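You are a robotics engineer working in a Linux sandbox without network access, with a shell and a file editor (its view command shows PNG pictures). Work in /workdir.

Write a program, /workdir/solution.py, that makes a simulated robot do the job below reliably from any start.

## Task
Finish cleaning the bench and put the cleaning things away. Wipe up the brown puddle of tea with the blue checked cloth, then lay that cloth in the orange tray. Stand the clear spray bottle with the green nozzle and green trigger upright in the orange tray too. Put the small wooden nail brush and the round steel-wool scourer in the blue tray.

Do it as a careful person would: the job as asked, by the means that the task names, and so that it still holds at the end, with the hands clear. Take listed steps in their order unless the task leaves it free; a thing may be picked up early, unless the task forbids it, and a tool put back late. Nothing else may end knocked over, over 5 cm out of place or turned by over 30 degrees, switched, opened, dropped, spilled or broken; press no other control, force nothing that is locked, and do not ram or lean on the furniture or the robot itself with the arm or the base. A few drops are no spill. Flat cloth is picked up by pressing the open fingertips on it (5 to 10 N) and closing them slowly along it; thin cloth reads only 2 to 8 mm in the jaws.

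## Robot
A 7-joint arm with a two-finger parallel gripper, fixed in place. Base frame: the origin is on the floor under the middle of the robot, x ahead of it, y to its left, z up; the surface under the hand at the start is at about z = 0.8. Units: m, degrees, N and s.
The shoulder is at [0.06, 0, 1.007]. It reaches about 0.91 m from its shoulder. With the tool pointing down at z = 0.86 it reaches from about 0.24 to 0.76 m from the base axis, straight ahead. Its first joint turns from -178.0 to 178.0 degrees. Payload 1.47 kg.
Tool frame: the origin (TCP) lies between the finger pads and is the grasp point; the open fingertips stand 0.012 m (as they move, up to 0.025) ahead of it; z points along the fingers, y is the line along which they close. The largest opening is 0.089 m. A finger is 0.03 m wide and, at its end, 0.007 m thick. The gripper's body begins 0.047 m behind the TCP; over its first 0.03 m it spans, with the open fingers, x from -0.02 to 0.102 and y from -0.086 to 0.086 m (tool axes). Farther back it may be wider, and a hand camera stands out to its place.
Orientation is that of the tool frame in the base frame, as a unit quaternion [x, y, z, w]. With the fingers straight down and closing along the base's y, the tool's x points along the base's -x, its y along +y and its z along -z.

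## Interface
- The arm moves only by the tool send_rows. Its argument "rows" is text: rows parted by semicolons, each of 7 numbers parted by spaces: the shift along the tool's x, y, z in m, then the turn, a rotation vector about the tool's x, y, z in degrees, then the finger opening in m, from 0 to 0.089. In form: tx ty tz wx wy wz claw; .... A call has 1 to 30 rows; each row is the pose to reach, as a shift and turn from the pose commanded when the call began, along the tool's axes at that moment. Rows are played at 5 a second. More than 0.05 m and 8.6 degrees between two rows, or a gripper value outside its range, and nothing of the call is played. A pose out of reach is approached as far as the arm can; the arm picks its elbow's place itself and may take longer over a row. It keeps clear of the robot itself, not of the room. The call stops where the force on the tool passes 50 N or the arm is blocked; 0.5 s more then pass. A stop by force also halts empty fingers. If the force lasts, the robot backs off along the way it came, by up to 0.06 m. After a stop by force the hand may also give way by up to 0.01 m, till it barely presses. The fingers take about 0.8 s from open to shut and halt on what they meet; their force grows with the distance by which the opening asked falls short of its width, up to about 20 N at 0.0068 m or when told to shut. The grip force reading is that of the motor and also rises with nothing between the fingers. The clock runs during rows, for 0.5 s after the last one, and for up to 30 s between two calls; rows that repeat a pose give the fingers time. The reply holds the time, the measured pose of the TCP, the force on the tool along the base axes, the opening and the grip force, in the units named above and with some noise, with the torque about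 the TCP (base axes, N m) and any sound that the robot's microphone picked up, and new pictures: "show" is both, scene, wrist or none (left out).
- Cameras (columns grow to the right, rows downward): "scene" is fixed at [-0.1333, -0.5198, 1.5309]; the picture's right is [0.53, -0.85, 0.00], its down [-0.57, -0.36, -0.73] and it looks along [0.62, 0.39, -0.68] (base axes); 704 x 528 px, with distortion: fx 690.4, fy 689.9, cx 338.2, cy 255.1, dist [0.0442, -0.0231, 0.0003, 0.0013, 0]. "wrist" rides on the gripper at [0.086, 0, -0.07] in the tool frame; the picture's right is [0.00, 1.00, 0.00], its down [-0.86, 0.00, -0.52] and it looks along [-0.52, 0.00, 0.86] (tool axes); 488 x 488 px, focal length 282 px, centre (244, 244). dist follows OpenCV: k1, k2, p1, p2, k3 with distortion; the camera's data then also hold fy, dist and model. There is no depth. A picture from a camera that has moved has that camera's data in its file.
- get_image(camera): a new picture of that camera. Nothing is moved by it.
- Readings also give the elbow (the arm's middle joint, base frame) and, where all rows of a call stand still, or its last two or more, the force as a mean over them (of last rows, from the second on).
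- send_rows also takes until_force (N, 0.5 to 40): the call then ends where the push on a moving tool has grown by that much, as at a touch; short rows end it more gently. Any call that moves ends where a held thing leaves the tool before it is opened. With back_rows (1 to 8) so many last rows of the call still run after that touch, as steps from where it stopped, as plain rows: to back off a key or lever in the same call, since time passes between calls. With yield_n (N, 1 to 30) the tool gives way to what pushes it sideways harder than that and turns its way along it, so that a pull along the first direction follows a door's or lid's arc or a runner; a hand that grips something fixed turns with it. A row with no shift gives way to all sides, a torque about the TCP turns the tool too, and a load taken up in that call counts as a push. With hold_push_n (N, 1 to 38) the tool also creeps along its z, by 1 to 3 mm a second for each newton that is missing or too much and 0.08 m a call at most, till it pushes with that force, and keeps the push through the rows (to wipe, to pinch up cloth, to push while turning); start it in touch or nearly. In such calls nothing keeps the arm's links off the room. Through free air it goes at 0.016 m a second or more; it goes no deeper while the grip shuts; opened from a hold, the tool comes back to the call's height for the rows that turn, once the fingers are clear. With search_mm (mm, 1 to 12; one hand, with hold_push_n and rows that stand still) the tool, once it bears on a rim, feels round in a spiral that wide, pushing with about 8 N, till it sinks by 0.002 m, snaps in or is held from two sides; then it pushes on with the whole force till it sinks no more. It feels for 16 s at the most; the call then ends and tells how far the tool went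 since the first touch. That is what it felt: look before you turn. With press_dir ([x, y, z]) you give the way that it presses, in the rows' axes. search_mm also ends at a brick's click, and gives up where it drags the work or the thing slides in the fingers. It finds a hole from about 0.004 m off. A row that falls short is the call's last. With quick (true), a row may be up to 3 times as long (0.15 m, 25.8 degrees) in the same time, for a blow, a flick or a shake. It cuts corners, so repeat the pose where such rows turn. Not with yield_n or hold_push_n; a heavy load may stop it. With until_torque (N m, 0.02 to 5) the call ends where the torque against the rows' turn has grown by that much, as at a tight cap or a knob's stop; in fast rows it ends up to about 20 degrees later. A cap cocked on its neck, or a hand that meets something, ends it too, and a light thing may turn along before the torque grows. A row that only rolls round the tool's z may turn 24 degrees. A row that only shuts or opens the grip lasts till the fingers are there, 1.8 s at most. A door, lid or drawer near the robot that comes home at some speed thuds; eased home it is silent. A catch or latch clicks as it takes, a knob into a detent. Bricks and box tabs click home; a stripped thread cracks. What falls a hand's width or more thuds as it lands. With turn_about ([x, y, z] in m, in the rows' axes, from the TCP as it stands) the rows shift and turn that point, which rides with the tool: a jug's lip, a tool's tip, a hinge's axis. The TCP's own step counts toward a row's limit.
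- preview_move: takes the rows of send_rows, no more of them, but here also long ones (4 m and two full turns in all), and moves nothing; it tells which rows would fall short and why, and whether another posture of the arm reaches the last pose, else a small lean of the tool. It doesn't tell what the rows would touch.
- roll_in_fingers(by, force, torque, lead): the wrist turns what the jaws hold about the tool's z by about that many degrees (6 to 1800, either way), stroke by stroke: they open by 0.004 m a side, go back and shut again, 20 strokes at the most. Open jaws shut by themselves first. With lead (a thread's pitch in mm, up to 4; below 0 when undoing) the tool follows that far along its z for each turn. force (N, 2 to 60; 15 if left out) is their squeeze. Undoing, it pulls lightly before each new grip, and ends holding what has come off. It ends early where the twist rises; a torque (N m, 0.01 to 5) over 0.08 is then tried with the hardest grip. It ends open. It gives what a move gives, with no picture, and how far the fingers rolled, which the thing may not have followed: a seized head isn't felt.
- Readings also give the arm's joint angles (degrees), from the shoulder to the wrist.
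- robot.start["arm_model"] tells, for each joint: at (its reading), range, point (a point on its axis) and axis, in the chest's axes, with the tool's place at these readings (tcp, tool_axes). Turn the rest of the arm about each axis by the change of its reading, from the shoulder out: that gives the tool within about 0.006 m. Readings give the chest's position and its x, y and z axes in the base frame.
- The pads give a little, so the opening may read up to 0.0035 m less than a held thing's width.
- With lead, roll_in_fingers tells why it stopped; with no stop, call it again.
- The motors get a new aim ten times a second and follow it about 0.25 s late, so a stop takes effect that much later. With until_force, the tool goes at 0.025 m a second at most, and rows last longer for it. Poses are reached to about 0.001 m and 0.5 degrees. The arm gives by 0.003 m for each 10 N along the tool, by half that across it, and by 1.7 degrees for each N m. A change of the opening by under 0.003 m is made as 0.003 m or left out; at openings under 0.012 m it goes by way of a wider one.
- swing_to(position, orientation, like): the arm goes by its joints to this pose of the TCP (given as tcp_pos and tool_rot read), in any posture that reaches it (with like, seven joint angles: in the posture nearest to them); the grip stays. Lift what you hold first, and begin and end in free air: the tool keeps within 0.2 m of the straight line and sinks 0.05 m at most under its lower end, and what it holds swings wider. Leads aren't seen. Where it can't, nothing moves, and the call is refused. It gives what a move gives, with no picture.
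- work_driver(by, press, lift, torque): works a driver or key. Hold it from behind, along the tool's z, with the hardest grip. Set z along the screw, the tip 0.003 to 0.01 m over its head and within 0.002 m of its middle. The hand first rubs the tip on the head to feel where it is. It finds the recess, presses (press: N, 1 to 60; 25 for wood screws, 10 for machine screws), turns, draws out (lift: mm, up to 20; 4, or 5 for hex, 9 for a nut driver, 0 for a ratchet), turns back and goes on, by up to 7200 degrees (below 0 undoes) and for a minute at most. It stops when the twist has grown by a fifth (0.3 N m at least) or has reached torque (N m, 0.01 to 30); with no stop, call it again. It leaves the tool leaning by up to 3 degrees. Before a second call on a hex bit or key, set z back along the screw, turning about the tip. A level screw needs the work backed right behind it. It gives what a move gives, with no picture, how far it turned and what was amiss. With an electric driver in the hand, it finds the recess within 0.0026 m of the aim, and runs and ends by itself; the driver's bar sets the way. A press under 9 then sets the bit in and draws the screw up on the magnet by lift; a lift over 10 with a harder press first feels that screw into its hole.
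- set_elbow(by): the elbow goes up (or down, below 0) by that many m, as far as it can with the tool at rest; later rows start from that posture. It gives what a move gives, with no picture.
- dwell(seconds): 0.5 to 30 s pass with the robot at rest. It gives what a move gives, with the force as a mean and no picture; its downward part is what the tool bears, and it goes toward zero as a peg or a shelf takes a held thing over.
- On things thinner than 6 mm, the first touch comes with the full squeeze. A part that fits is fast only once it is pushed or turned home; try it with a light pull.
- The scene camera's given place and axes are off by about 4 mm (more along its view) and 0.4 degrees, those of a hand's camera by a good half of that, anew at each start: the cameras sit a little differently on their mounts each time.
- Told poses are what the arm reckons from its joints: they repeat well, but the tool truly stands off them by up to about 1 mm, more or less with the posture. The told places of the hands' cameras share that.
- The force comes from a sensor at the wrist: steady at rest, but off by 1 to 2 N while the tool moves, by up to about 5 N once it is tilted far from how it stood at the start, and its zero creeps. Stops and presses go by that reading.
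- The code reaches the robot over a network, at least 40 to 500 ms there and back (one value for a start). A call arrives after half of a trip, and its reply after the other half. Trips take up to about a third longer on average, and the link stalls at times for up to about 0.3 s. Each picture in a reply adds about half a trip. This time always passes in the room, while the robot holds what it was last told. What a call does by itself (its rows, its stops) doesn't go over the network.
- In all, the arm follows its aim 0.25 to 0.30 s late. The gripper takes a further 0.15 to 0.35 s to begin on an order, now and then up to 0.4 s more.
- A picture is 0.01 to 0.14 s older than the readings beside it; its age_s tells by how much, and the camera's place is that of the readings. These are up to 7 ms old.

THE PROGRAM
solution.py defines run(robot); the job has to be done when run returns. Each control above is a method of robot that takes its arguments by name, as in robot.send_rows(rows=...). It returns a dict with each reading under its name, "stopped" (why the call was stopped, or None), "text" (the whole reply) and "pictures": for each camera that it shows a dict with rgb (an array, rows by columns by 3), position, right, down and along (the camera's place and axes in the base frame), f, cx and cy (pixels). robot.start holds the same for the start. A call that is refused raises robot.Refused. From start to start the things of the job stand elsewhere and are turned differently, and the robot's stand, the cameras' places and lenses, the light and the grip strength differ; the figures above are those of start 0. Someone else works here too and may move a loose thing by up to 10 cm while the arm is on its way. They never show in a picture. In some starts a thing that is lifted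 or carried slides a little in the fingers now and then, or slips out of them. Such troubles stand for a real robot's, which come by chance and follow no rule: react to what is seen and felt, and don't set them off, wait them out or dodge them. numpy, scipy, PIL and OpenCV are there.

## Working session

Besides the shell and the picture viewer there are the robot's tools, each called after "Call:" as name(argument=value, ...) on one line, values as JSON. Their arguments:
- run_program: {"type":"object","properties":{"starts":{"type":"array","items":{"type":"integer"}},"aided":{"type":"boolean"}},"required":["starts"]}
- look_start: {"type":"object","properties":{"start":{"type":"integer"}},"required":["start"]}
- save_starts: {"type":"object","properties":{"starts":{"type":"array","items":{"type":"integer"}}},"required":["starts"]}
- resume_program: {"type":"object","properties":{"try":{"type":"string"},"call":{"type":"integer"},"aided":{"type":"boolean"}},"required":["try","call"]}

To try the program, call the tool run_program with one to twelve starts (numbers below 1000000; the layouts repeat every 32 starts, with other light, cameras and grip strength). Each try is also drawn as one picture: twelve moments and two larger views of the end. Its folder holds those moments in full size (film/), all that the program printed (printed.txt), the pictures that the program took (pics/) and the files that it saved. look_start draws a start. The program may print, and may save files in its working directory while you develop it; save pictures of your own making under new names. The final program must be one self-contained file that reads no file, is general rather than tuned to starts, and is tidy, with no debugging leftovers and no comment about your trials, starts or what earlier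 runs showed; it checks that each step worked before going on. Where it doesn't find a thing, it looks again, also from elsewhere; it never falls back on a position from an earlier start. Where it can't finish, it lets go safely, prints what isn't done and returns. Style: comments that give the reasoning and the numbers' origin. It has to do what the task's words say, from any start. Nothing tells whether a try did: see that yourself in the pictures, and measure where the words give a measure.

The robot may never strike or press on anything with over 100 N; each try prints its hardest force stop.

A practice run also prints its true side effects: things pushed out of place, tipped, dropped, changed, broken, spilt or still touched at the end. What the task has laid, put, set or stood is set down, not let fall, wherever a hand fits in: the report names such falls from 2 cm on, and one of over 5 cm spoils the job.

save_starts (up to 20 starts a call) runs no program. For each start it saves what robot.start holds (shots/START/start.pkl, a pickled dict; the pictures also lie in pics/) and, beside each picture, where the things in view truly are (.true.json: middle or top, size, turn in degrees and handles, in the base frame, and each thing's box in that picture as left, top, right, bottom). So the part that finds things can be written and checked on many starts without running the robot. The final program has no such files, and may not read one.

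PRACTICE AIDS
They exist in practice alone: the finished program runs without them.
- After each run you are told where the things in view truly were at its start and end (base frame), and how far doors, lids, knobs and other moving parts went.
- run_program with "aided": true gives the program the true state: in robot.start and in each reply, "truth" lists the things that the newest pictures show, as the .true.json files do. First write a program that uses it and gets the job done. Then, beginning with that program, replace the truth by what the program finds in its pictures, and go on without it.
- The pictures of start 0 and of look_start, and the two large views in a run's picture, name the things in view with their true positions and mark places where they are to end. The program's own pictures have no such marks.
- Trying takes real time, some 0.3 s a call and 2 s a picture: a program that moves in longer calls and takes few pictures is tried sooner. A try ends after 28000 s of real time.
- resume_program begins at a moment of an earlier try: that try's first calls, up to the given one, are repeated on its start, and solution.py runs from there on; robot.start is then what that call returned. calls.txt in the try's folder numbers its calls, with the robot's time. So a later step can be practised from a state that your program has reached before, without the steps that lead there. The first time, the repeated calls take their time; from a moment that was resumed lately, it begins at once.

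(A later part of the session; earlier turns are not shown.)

View /workdir/view/m1.png

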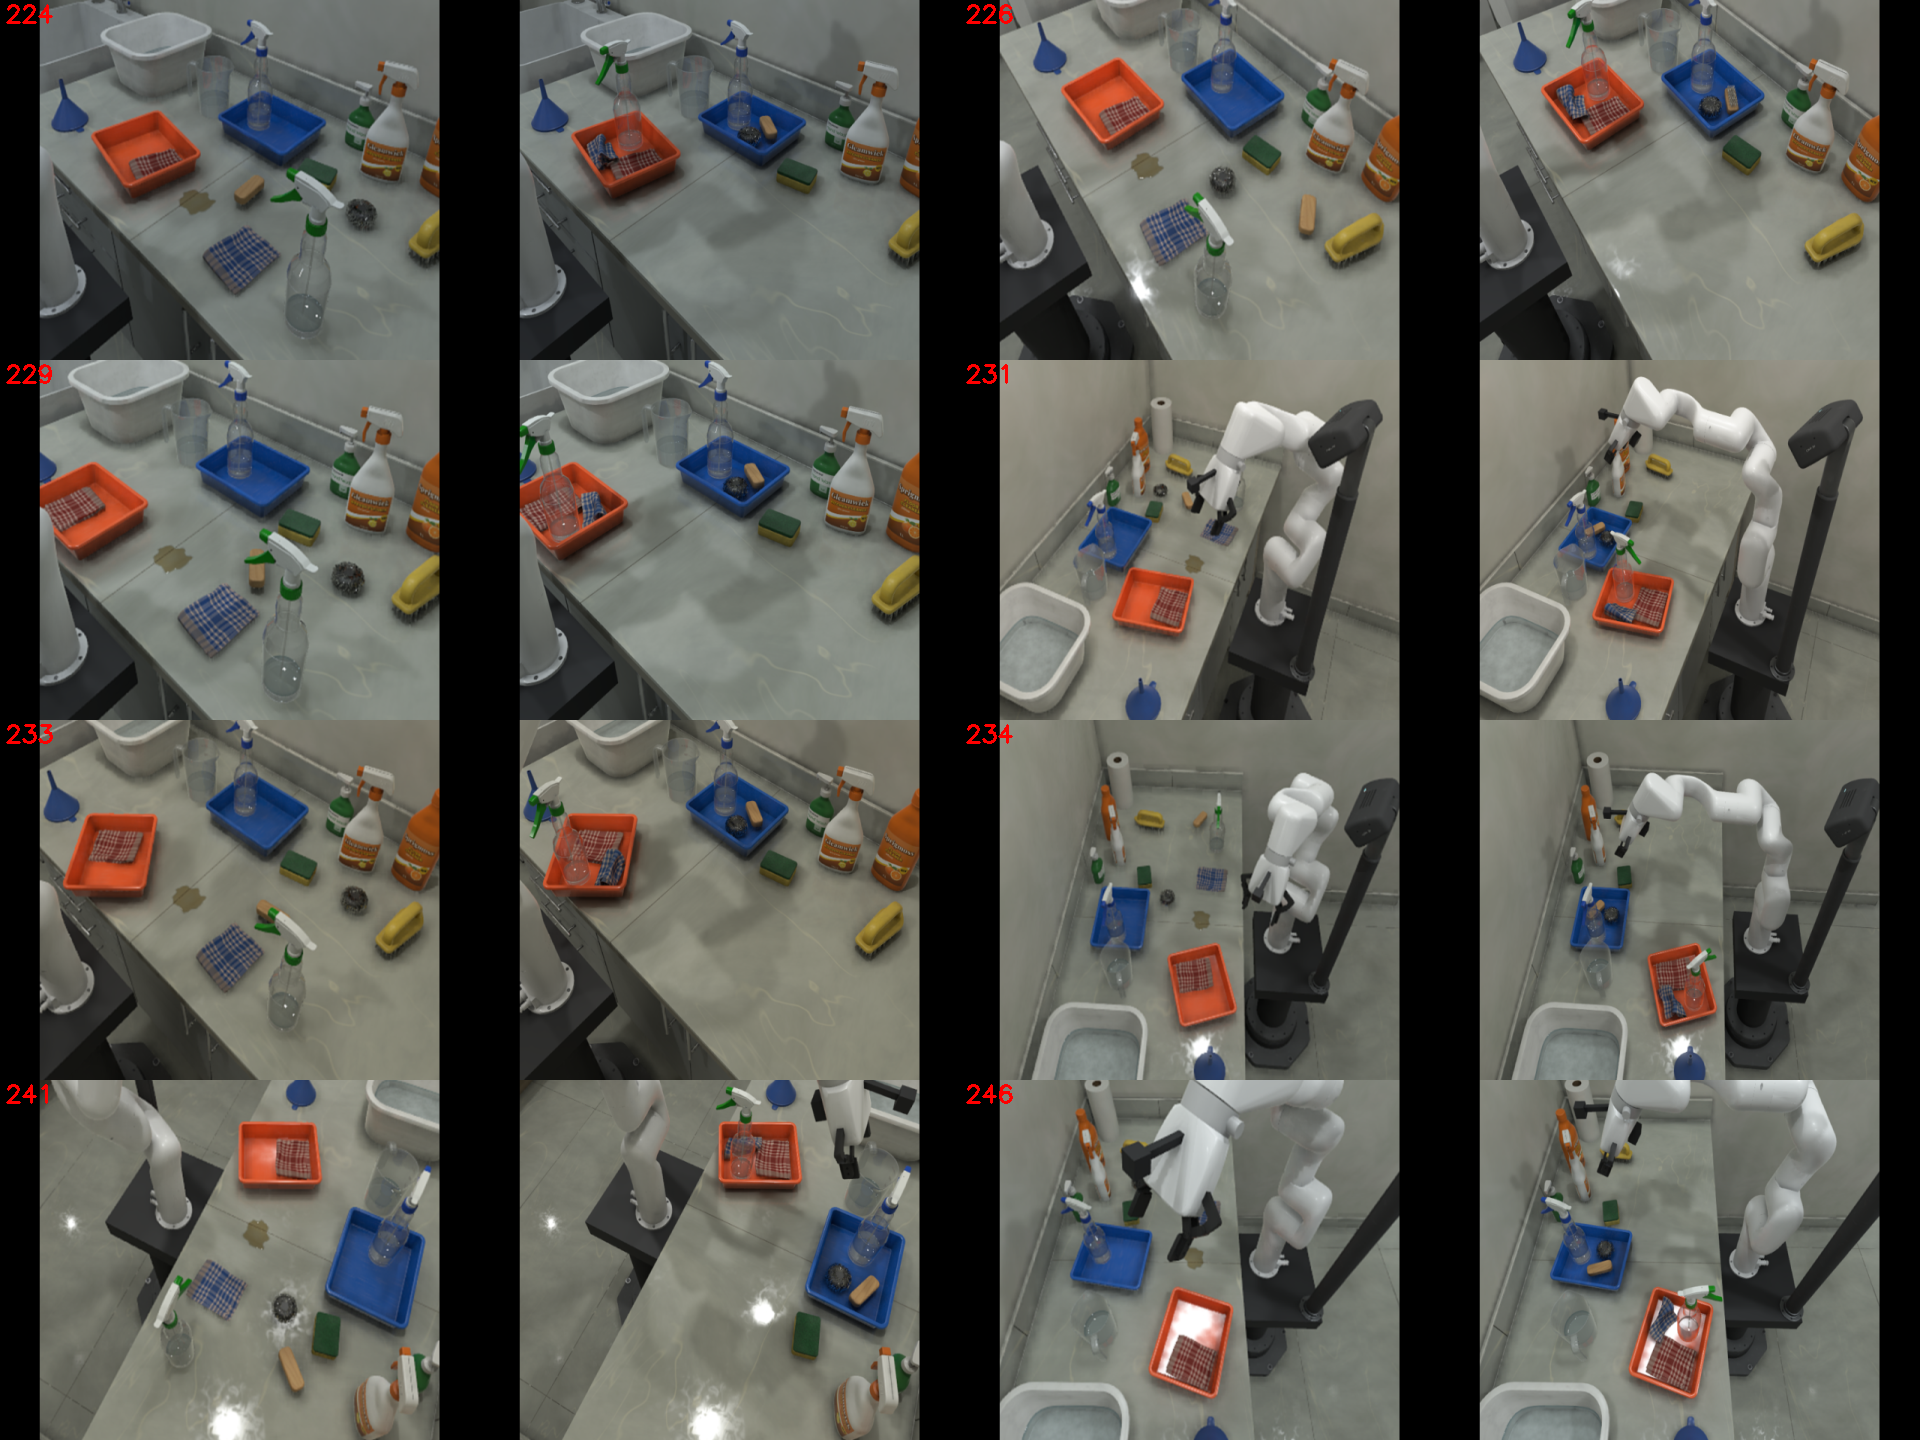

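View /workdir/view/m2.png

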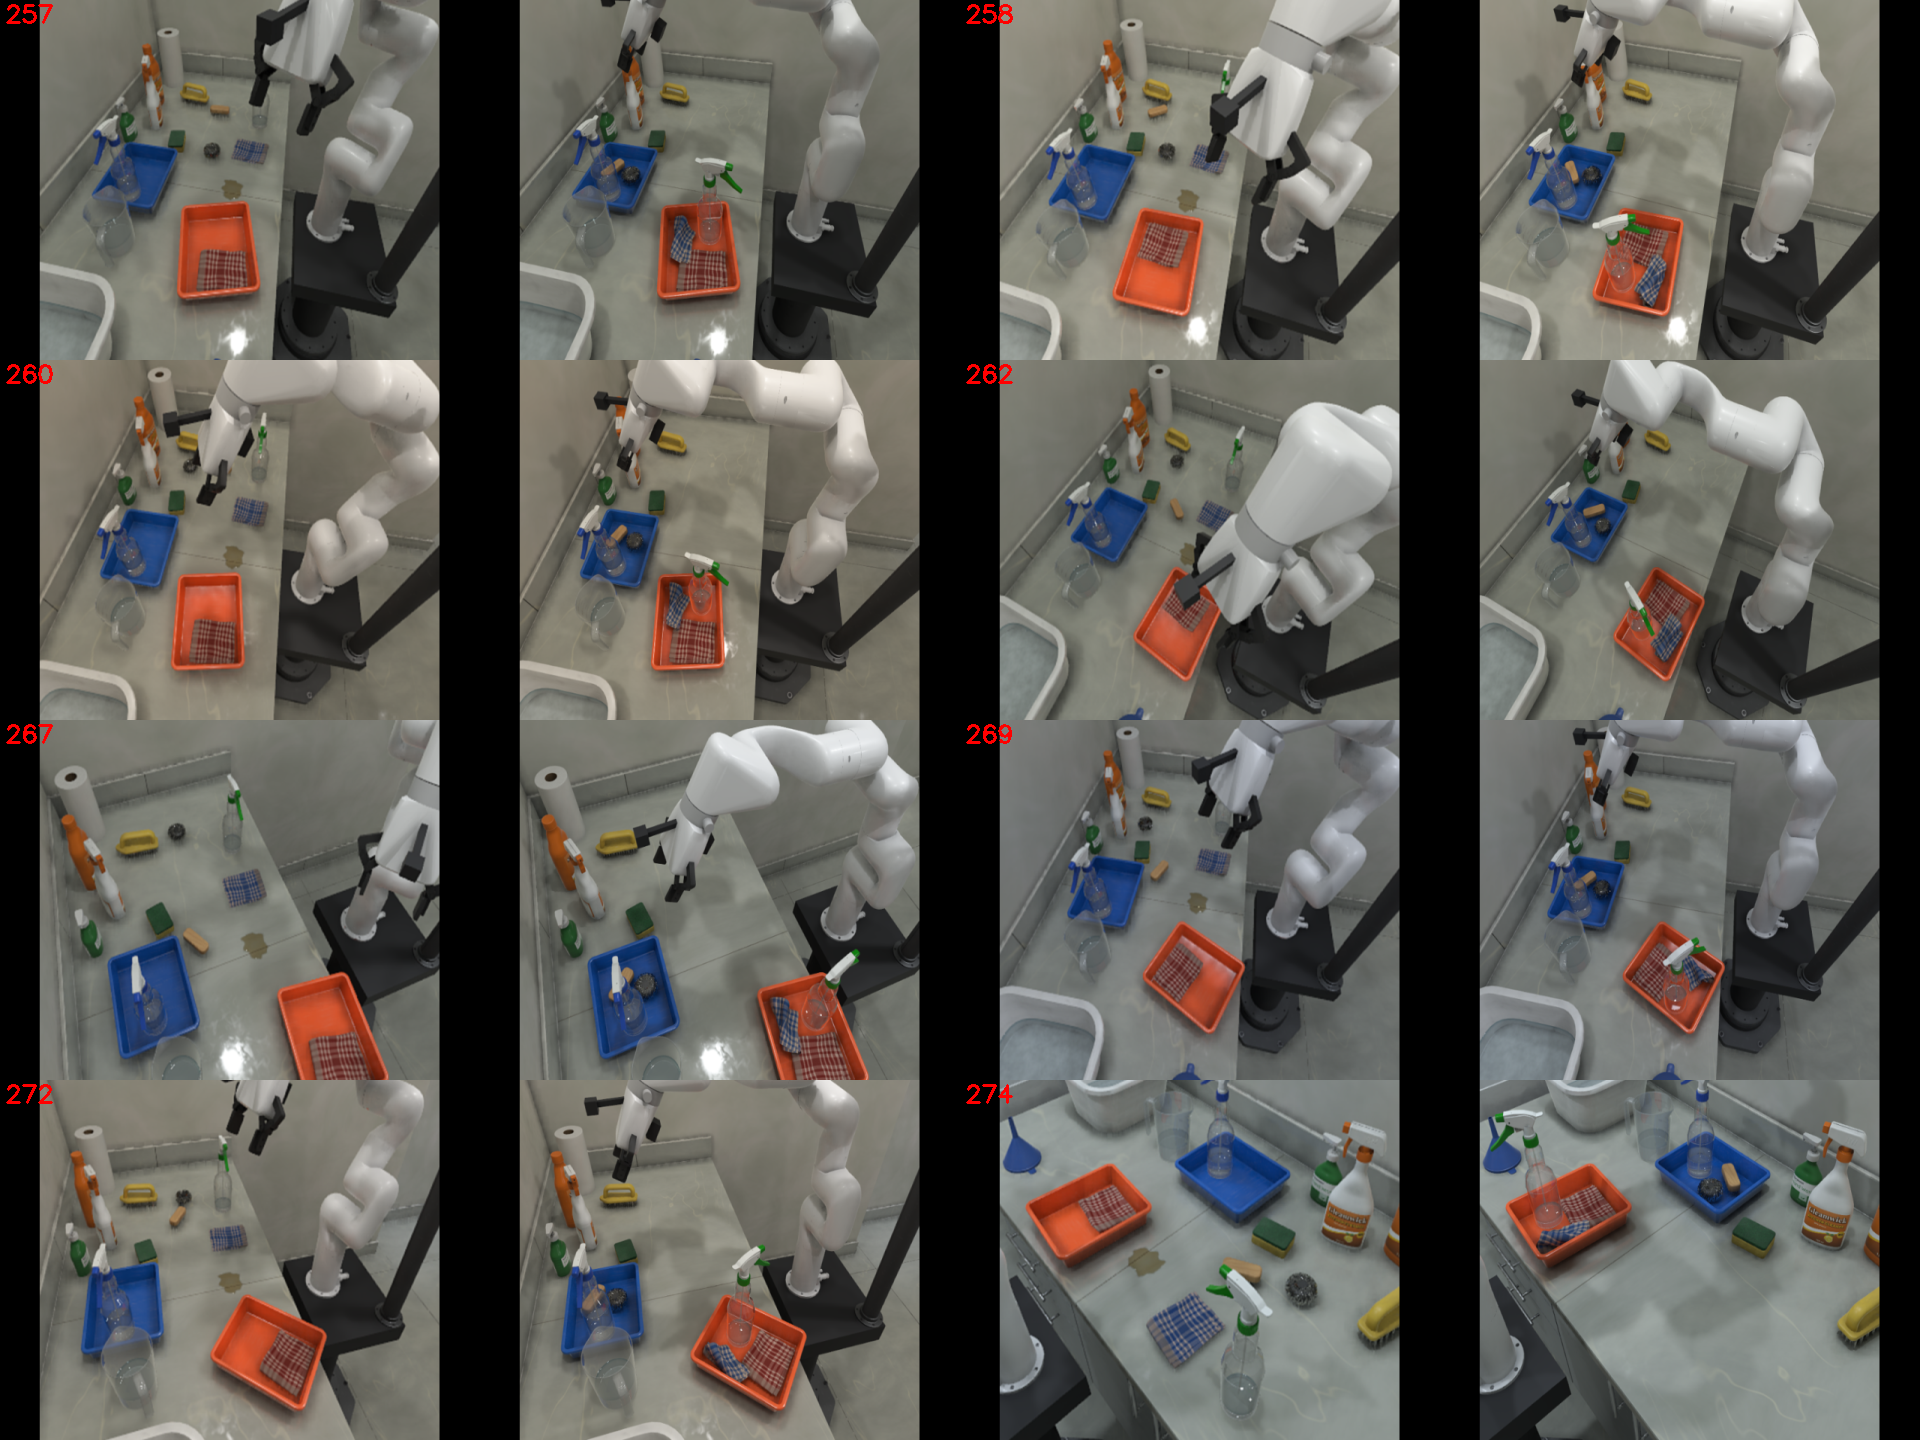

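Call:
run_program(starts=[276,279,280,281,282,283], aided=false)

```text
start 276: the program ran to its end; ended at 430 s after 205 calls; force stops 0; side effects: none; picture: runs/039_start276/film.png
truly, at the start (base frame, m): checked cloth middle [0.367, -0.229, 0.803], its own corners [[0.434, -0.291, 0.805], [0.437, -0.287, 0.806], [0.419, -0.289, 0.809], [0.418, -0.284, 0.808]], 26% lying open; tray top [0.409, 0.248, 0.804], turned -75.0 degrees; green-topped spray bottle middle [0.35, -0.41, 0.907], turned -90.0 degrees; nail brush middle [0.518, -0.097, 0.817], turned 24.0 degrees; tray top [0.76, 0.01, 0.804], turned -90.0 degrees; steel scourer middle [0.707, -0.394, 0.817], turned 69.0 degrees; green nozzle middle [0.35, -0.356, 1.064], turned to 0.0 degrees (shut 0.0, open 90.0); green trigger middle [0.35, -0.355, 1.028], turned to -0.0 degrees (shut 0.0, open 30.0); spray head middle [0.35, -0.408, 0.941], turned -90.0 degrees; sponge middle [0.69, -0.21, 0.816]; kitchen cleaner trigger middle [0.817, -0.286, 1.025], turned to -0.0 degrees (shut 0.0, open 20.0); scrubbing brush middle [0.707, -0.52, 0.842], turned -10.0 degrees; kitchen cleaner middle [0.83, -0.32, 0.935], turned -70.0 degrees
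truly, at the end (base frame, m): checked cloth middle [0.447, 0.301, 0.818], its own corners [[0.416, 0.349, 0.806], [0.412, 0.344, 0.805], [0.393, 0.331, 0.823], [0.395, 0.33, 0.826]], 13% lying open; green-topped spray bottle middle [0.361, 0.297, 0.911], turned 35.0 degrees; nail brush middle [0.795, -0.041, 0.821], turned 57.0 degrees; tray top [0.76, 0.01, 0.804], turned -90.0 degrees; steel scourer middle [0.728, -0.026, 0.821], turned 109.0 degrees; spray head middle [0.771, 0.072, 0.945], turned -97.0 degrees; blue nozzle middle [0.778, 0.123, 1.068], turned to 0.0 degrees (shut 0.0, open 90.0); blue trigger middle [0.778, 0.124, 1.032], turned to -0.0 degrees (shut 0.0, open 30.0); blue-topped spray bottle middle [0.771, 0.069, 0.911], turned -97.0 degrees; kitchen cleaner trigger middle [0.817, -0.286, 1.025], turned to -0.0 degrees (shut 0.0, open 20.0); soap dispenser pump middle [0.91, -0.2, 0.958], slid to -0.0 (shut 0.0, open 0.013); plastic tray middle [0.76, 0.01, 0.826], turned -90.0 degrees; sponge middle [0.69, -0.21, 0.816]; measuring jug middle [0.725, 0.25, 0.872], turned 110.0 degrees
truly, parts that move: green nozzle turns from 0 (shut) to 90 (open) degrees: 0 at the start, 0 to 0 on the way, 0 at the end; green trigger turns from 0 (shut) to 30 (open) degrees: -0 at the start, -0 to -0 on the way, -0 at the end; kitchen cleaner trigger turns from 0 (shut) to 20 (open) degrees: -0 at the start, -0 to -0 on the way, -0 at the end; blue nozzle turns from 0 (shut) to 90 (open) degrees: 0 at the start, 0 to 0 on the way, 0 at the end; blue trigger turns from 0 (shut) to 30 (open) degrees: -0 at the start, -0 to -0 on the way, -0 at the end; second drawer slides from 0 (shut) to 475 (open) mm: 0 at the start, 0 to 0 on the way, 0 at the end; third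 drawer slides from 0 (shut) to 475 (open) mm: 0 at the start, 0 to 0 on the way, 0 at the end; soap dispenser pump slides from 0 (shut) to 13 (open) mm: -0 at the start, -0 to -0 on the way, -0 at the end
All done.

start 279: the program ran to its end; ended at 455 s after 229 calls; force stops 0; side effects: none; picture: runs/039_start279/film.png
truly, at the start (base frame, m): checked cloth middle [0.367, -0.229, 0.803], its own corners [[0.434, -0.291, 0.805], [0.437, -0.287, 0.806], [0.419, -0.289, 0.809], [0.418, -0.284, 0.808]], 26% lying open; tray top [0.368, 0.202, 0.804], turned -103.0 degrees; green-topped spray bottle middle [0.35, -0.41, 0.907], turned -90.0 degrees; nail brush middle [0.514, -0.481, 0.817], turned -90.0 degrees; tray top [0.76, 0.01, 0.804], turned -90.0 degrees; steel scourer middle [0.586, -0.336, 0.817], turned -2.0 degrees; checked cloth middle [0.366, 0.147, 0.807], its own corners [[0.418, 0.072, 0.809], [0.422, 0.076, 0.81], [0.404, 0.077, 0.813], [0.404, 0.082, 0.813]], 27% lying open; plastic tray middle [0.368, 0.202, 0.826], turned -103.0 degrees; spray head middle [0.771, 0.072, 0.945], turned -97.0 degrees; blue nozzle middle [0.778, 0.123, 1.068], turned to 0.0 degrees (shut 0.0, open 90.0); blue trigger middle [0.778, 0.124, 1.032], turned to -0.0 degrees (shut 0.0, open 30.0); green nozzle middle [0.35, -0.356, 1.064], turned to 0.0 degrees (shut 0.0, open 90.0); green trigger middle [0.35, -0.355, 1.028], turned to -0.0 degrees (shut 0.0, open 30.0)
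truly, at the end (base frame, m): checked cloth middle [0.419, 0.24, 0.819], its own corners [[0.432, 0.308, 0.819], [0.432, 0.307, 0.824], [0.45, 0.304, 0.821], [0.455, 0.299, 0.82]], 13% lying open; tray top [0.368, 0.202, 0.804], turned -103.0 degrees; green-topped spray bottle middle [0.346, 0.28, 0.911], turned 9.0 degrees; nail brush middle [0.791, -0.051, 0.821], turned 57.0 degrees; tray top [0.76, 0.01, 0.804], turned -90.0 degrees; steel scourer middle [0.728, -0.013, 0.821], turned 53.0 degrees; spray head middle [0.771, 0.072, 0.945], turned -97.0 degrees; blue nozzle middle [0.778, 0.123, 1.068], turned to 0.0 degrees (shut 0.0, open 90.0); blue trigger middle [0.778, 0.124, 1.032], turned to -0.0 degrees (shut 0.0, open 30.0); blue-topped spray bottle middle [0.771, 0.069, 0.911], turned -97.0 degrees; kitchen cleaner trigger middle [0.817, -0.286, 1.025], turned to -0.0 degrees (shut 0.0, open 20.0); soap dispenser pump middle [0.91, -0.2, 0.958], slid to -0.0 (shut 0.0, open 0.013); plastic tray middle [0.76, 0.01, 0.826], turned -90.0 degrees; measuring jug middle [0.725, 0.25, 0.872], turned 110.0 degrees
truly, parts that move: blue nozzle turns from 0 (shut) to 90 (open) degrees: 0 at the start, 0 to 0 on the way, 0 at the end; blue trigger turns from 0 (shut) to 30 (open) degrees: -0 at the start, -0 to -0 on the way, -0 at the end; green nozzle turns from 0 (shut) to 90 (open) degrees: 0 at the start, 0 to 0 on the way, 0 at the end; green trigger turns from 0 (shut) to 30 (open) degrees: -0 at the start, -0 to -0 on the way, -0 at the end; kitchen cleaner trigger turns from 0 (shut) to 20 (open) degrees: -0 at the start, -0 to -0 on the way, -0 at the end; soap dispenser pump slides from 0 (shut) to 13 (open) mm: -0 at the start, -0 to -0 on the way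, -0 at the end
While trying to put the scourer in the blue tray: stopped in row 7: the held thing left the tool; the commanded pose is now the measured one
All done.

start 280: the program ran to its end; ended at 507 s after 259 calls; force stops 0; side effects: none; picture: runs/039_start280/film.png
truly, at the start (base frame, m): checked cloth middle [0.317, -0.279, 0.803], its own corners [[0.384, -0.341, 0.805], [0.387, -0.337, 0.806], [0.369, -0.339, 0.809], [0.368, -0.334, 0.808]], 26% lying open; tray top [0.355, 0.158, 0.804], turned -52.0 degrees; green-topped spray bottle middle [0.3, -0.46, 0.907], turned -90.0 degrees; nail brush middle [0.457, -0.377, 0.817], turned 153.0 degrees; tray top [0.732, -0.045, 0.804], turned -180.0 degrees; steel scourer middle [0.51, -0.229, 0.817], turned -154.0 degrees; plastic tray middle [0.355, 0.158, 0.826], turned -52.0 degrees; checked cloth middle [0.396, 0.122, 0.807], its own corners [[0.487, 0.115, 0.809], [0.487, 0.12, 0.81], [0.475, 0.107, 0.813], [0.47, 0.11, 0.813]], 27% lying open; measuring jug middle [0.675, 0.2, 0.872], turned 110.0 degrees; funnel middle [0.3, 0.47, 0.862], turned -90.0 degrees
truly, at the end (base frame, m): checked cloth middle [0.284, 0.163, 0.818], its own corners [[0.251, 0.214, 0.806], [0.251, 0.211, 0.805], [0.234, 0.204, 0.821], [0.237, 0.202, 0.823]], 11% lying open; tray top [0.355, 0.158, 0.804], turned -52.0 degrees; green-topped spray bottle middle [0.35, 0.232, 0.911], turned 13.0 degrees; nail brush middle [0.691, -0.083, 0.821], turned 150.0 degrees; tray top [0.732, -0.045, 0.804], turned -180.0 degrees; steel scourer middle [0.709, -0.005, 0.821], turned -177.0 degrees; spray head middle [0.794, -0.056, 0.945], turned 173.0 degrees; blue nozzle middle [0.845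, -0.063, 1.068], turned to 0.0 degrees (shut 0.0, open 90.0); blue trigger middle [0.846, -0.063, 1.032], turned to -0.0 degrees (shut 0.0, open 30.0); blue-topped spray bottle middle [0.792, -0.056, 0.911], turned 173.0 degrees; spray head middle [0.347, 0.232, 0.945], turned 13.0 degrees; measuring jug middle [0.675, 0.2, 0.872], turned 110.0 degrees; kitchen cleaner trigger middle [0.767, -0.336, 1.025], turned to -0.0 degrees (shut 0.0, open 20.0); plastic tray middle [0.732, -0.045, 0.826], turned -180.0 degrees; green nozzle middle [0.297, 0.22, 1.068], turned to 0.0 degrees (shut 0.0, open 90.0); soap dispenser pump middle [0.86, -0.25, 0.958], slid to -0.0 (shut 0.0, open 0.013)
truly, parts that move: green nozzle turns from 0 (shut) to 90 (open) degrees: 0 at the start, 0 to 0 on the way, 0 at the end; green trigger turns from 0 (shut) to 30 (open) degrees: -0 at the start, -0 to -0 on the way, -0 at the end; blue nozzle turns from 0 (shut) to 90 (open) degrees: 0 at the start, 0 to 0 on the way, 0 at the end; kitchen cleaner trigger turns from 0 (shut) to 20 (open) degrees: -0 at the start, -0 to -0 on the way, -0 at the end; blue trigger turns from 0 (shut) to 30 (open) degrees: -0 at the start, -0 to -0 on the way, -0 at the end; soap dispenser pump slides from 0 (shut) to 13 (open) mm: -0 at the start, -0 to -0 on the way, -0 at the end
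While trying to put the nail brush in the blue tray: the brush is no longer where it was
While trying to put the nail brush in the blue tray: stopped in row 5: the held thing left the tool; the commanded pose is now the measured one
All done.

start 281: the program ran to its end; ended at 441 s after 231 calls; force stops 0; side effects: none; picture: runs/039_start281/film.png
truly, at the start (base frame, m): checked cloth middle [0.417, -0.229, 0.803], its own corners [[0.484, -0.291, 0.805], [0.487, -0.287, 0.806], [0.469, -0.289, 0.809], [0.468, -0.284, 0.808]], 26% lying open; tray top [0.481, 0.204, 0.804], turned -75.0 degrees; green-topped spray bottle middle [0.4, -0.41, 0.907], turned -90.0 degrees; nail brush middle [0.621, -0.385, 0.817], turned 100.0 degrees; tray top [0.81, 0.01, 0.804], turned -90.0 degrees; steel scourer middle [0.749, -0.37, 0.817], turned 66.0 degrees; plastic tray middle [0.481, 0.204, 0.826], turned -75.0 degrees; checked cloth middle [0.505, 0.154, 0.807], its own corners [[0.585, 0.112, 0.809], [0.587, 0.116, 0.81], [0.57, 0.109, 0.813], [0.568, 0.114, 0.813]], 27% lying open; blue nozzle middle [0.828, 0.123, 1.068], turned to 0.0 degrees (shut 0.0, open 90.0); blue trigger middle [0.828, 0.124, 1.032], turned to -0.0 degrees (shut 0.0, open 30.0); spray head middle [0.821, 0.072, 0.945], turned -97.0 degrees; measuring jug middle [0.775, 0.25, 0.872], turned 110.0 degrees; funnel middle [0.4, 0.52, 0.862], turned -90.0 degrees
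truly, at the end (base frame, m): checked cloth middle [0.415, 0.229, 0.819], its own corners [[0.412, 0.288, 0.806], [0.409, 0.287, 0.805], [0.378, 0.289, 0.815], [0.383, 0.287, 0.821]], 12% lying open; tray top [0.481, 0.204, 0.804], turned -75.0 degrees; green-topped spray bottle middle [0.506, 0.268, 0.911], turned -10.0 degrees; nail brush middle [0.842, -0.039, 0.821], turned -129.0 degrees; tray top [0.81, 0.01, 0.804], turned -90.0 degrees; steel scourer middle [0.768, -0.019, 0.821], turned 94.0 degrees; spray head middle [0.821, 0.072, 0.945], turned -97.0 degrees; blue nozzle middle [0.828, 0.123, 1.068], turned to 0.0 degrees (shut 0.0, open 90.0); blue trigger middle [0.828, 0.124, 1.032], turned to -0.0 degrees (shut 0.0, open 30.0); spray head middle [0.504, 0.268, 0.945], turned -10.0 degrees; blue-topped spray bottle middle [0.821, 0.069, 0.911], turned -97.0 degrees; kitchen cleaner trigger middle [0.867, -0.286, 1.025], turned to -0.0 degrees (shut 0.0, open 20.0); green nozzle middle [0.453, 0.277, 1.068], turned to 0.0 degrees (shut 0.0, open 90.0); green trigger middle [0.452, 0.277, 1.032], turned to -0.0 degrees (shut 0.0, open 30.0); plastic tray middle [0.81, 0.01, 0.826], turned -90.0 degrees; soap dispenser pump middle [0.96, -0.2, 0.958], slid to -0.0 (shut 0.0, open 0.013)
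truly, parts that move: blue nozzle turns from 0 (shut) to 90 (open) degrees: 0 at the start, 0 to 0 on the way, 0 at the end; blue trigger turns from 0 (shut) to 30 (open) degrees: -0 at the start, -0 to -0 on the way, -0 at the end; green nozzle turns from 0 (shut) to 90 (open) degrees: 0 at the start, 0 to 0 on the way, 0 at the end; green trigger turns from 0 (shut) to 30 (open) degrees: -0 at the start, -0 to -0 on the way, -0 at the end; right double base unit door turns from 0 (shut) to 108 (open) degrees: 0 at the start, 0 to 0 on the way, 0 at the end; left double base unit door turns from 0 (shut) to 108 (open) degrees: 0 at the start, 0 to 0 on the way, 0 at the end; second drawer slides from 0 (shut) to 475 (open) mm: 0 at the start, 0 to 0 on the way, 0 at the end; kitchen cleaner trigger turns from 0 (shut) to 20 (open) degrees: -0 at the start, -0 to -0 on the way, -0 at the end
While trying to stand the bottle in the orange tray: stopped in row 4: the held thing left the tool; the commanded pose is now the measured one
All done.

start 282: the program ran to its end; ended at 383 s after 202 calls; force stops 0; side effects: none; picture: runs/039_start282/film.png
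truly, at the start (base frame, m): checked cloth middle [0.367, -0.229, 0.803], its own corners [[0.434, -0.291, 0.805], [0.437, -0.287, 0.806], [0.419, -0.289, 0.809], [0.418, -0.284, 0.808]], 26% lying open; tray top [0.406, 0.174, 0.804], turned -10.0 degrees; green-topped spray bottle middle [0.35, -0.41, 0.907], turned -90.0 degrees; nail brush middle [0.458, -0.398, 0.817], turned -165.0 degrees; tray top [0.76, 0.01, 0.804], turned -90.0 degrees; steel scourer middle [0.622, -0.399, 0.817], turned 63.0 degrees; green nozzle middle [0.35, -0.356, 1.064], turned to 0.0 degrees (shut 0.0, open 90.0); green trigger middle [0.35, -0.355, 1.028], turned to -0.0 degrees (shut 0.0, open 30.0); spray head middle [0.35, -0.408, 0.941], turned -90.0 degrees; sponge middle [0.69, -0.21, 0.816]; plastic tray middle [0.406, 0.174, 0.826], turned -10.0 degrees; kitchen cleaner trigger middle [0.817, -0.286, 1.025], turned to -0.0 degrees (shut 0.0, open 20.0); checked cloth middle [0.461, 0.174, 0.807], its own corners [[0.533, 0.229, 0.809], [0.53, 0.233, 0.81], [0.53, 0.215, 0.813], [0.524, 0.214, 0.813]], 27% lying open
truly, at the end (base frame, m): checked cloth middle [0.351, 0.125, 0.82], its own corners [[0.43, 0.117, 0.816], [0.43, 0.122, 0.816], [0.423, 0.105, 0.828], [0.416, 0.105, 0.828]], 13% lying open; tray top [0.406, 0.174, 0.804], turned -10.0 degrees; green-topped spray bottle middle [0.354, 0.227, 0.911], turned 10.0 degrees; nail brush middle [0.788, -0.04, 0.821], turned -131.0 degrees; tray top [0.76, 0.01, 0.804], turned -90.0 degrees; steel scourer middle [0.72, -0.013, 0.821], turned 95.0 degrees; spray head middle [0.771, 0.072, 0.945], turned -97.0 degrees; blue nozzle middle [0.778, 0.123, 1.068], turned to 0.0 degrees (shut 0.0, open 90.0); blue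 trigger middle [0.778, 0.124, 1.032], turned to -0.0 degrees (shut 0.0, open 30.0); blue-topped spray bottle middle [0.771, 0.069, 0.911], turned -97.0 degrees; kitchen cleaner trigger middle [0.817, -0.286, 1.025], turned to -0.0 degrees (shut 0.0, open 20.0); spray head middle [0.352, 0.226, 0.945], turned 10.0 degrees; plastic tray middle [0.76, 0.01, 0.826], turned -90.0 degrees; soap dispenser pump middle [0.91, -0.2, 0.958], slid to -0.0 (shut 0.0, open 0.013); measuring jug middle [0.725, 0.25, 0.872], turned 110.0 degrees
truly, parts that move: green nozzle turns from 0 (shut) to 90 (open) degrees: 0 at the start, 0 to 0 on the way, 0 at the end; green trigger turns from 0 (shut) to 30 (open) degrees: -0 at the start, -0 to -0 on the way, -0 at the end; kitchen cleaner trigger turns from 0 (shut) to 20 (open) degrees: -0 at the start, -0 to -0 on the way, -0 at the end; blue nozzle turns from 0 (shut) to 90 (open) degrees: 0 at the start, 0 to 0 on the way, 0 at the end; blue trigger turns from 0 (shut) to 30 (open) degrees: -0 at the start, -0 to -0 on the way, -0 at the end; right double base unit door turns from 0 (shut) to 108 (open) degrees: 0 at the start, 0 to 0 on the way, 0 at the end; left double base unit door turns from 0 (shut) to 108 (open) degrees: 0 at the start, 0 to 0 on the way, 0 at the end; soap dispenser pump slides from 0 (shut) to 13 (open) mm: -0 at the start, -0 to -0 on the way, -0 at the end
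All done.

start 283: the program ran to its end; ended at 437 s after 205 calls; force stops 0; side effects: none; picture: runs/039_start283/film.png
truly, at the start (base frame, m): checked cloth middle [0.317, -0.229, 0.803], its own corners [[0.384, -0.291, 0.805], [0.387, -0.287, 0.806], [0.369, -0.289, 0.809], [0.368, -0.284, 0.808]], 26% lying open; tray top [0.332, 0.256, 0.804], turned 170.0 degrees; green-topped spray bottle middle [0.3, -0.41, 0.907], turned -90.0 degrees; nail brush middle [0.429, -0.382, 0.817], turned -178.0 degrees; tray top [0.754, 0.001, 0.804], turned -178.0 degrees; steel scourer middle [0.467, -0.503, 0.817], turned 122.0 degrees; green nozzle middle [0.3, -0.356, 1.064], turned to 0.0 degrees (shut 0.0, open 90.0); green trigger middle [0.3, -0.355, 1.028], turned to -0.0 degrees (shut 0.0, open 30.0); spray head middle [0.3, -0.408, 0.941], turned -90.0 degrees
truly, at the end (base frame, m): checked cloth middle [0.389, 0.3, 0.819], its own corners [[0.311, 0.308, 0.815], [0.314, 0.305, 0.815], [0.317, 0.315, 0.832], [0.323, 0.313, 0.831]], 13% lying open; tray top [0.332, 0.256, 0.804], turned 170.0 degrees; green-topped spray bottle middle [0.375, 0.201, 0.911], turned 11.0 degrees; nail brush middle [0.712, -0.043, 0.821], turned 152.0 degrees; tray top [0.754, 0.001, 0.804], turned -178.0 degrees; steel scourer middle [0.716, 0.033, 0.821], turned 87.0 degrees; spray head middle [0.816, -0.009, 0.945], turned 175.0 degrees; blue nozzle middle [0.867, -0.013, 1.068], turned to 0.0 degrees (shut 0.0, open 90.0); blue trigger middle [0.868, -0.013, 1.032], turned to -0.0 degrees (shut 0.0, open 30.0); spray head middle [0.372, 0.201, 0.945], turned 11.0 degrees; green nozzle middle [0.322, 0.191, 1.068], turned to 0.0 degrees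 (shut 0.0, open 90.0); blue-topped spray bottle middle [0.814, -0.008, 0.911], turned 175.0 degrees; kitchen cleaner trigger middle [0.767, -0.286, 1.025], turned to -0.0 degrees (shut 0.0, open 20.0); green trigger middle [0.321, 0.191, 1.032], turned to -0.0 degrees (shut 0.0, open 30.0); measuring jug middle [0.675, 0.25, 0.872], turned 110.0 degrees; soap dispenser pump middle [0.86, -0.2, 0.958], slid to -0.0 (shut 0.0, open 0.013)
truly, parts that move: green nozzle turns from 0 (shut) to 90 (open) degrees: 0 at the start, 0 to 0 on the way, 0 at the end; green trigger turns from 0 (shut) to 30 (open) degrees: -0 at the start, -0 to -0 on the way, -0 at the end; kitchen cleaner trigger turns from 0 (shut) to 20 (open) degrees: -0 at the start, -0 to -0 on the way, -0 at the end; blue nozzle turns from 0 (shut) to 90 (open) degrees: 0 at the start, 0 to 0 on the way, 0 at the end; blue trigger turns from 0 (shut) to 30 (open) degrees: -0 at the start, -0 to -0 on the way, -0 at the end; soap dispenser pump slides from 0 (shut) to 13 (open) mm: -0 at the start, -0 to -0 on the way, -0 at the end
All done.
```

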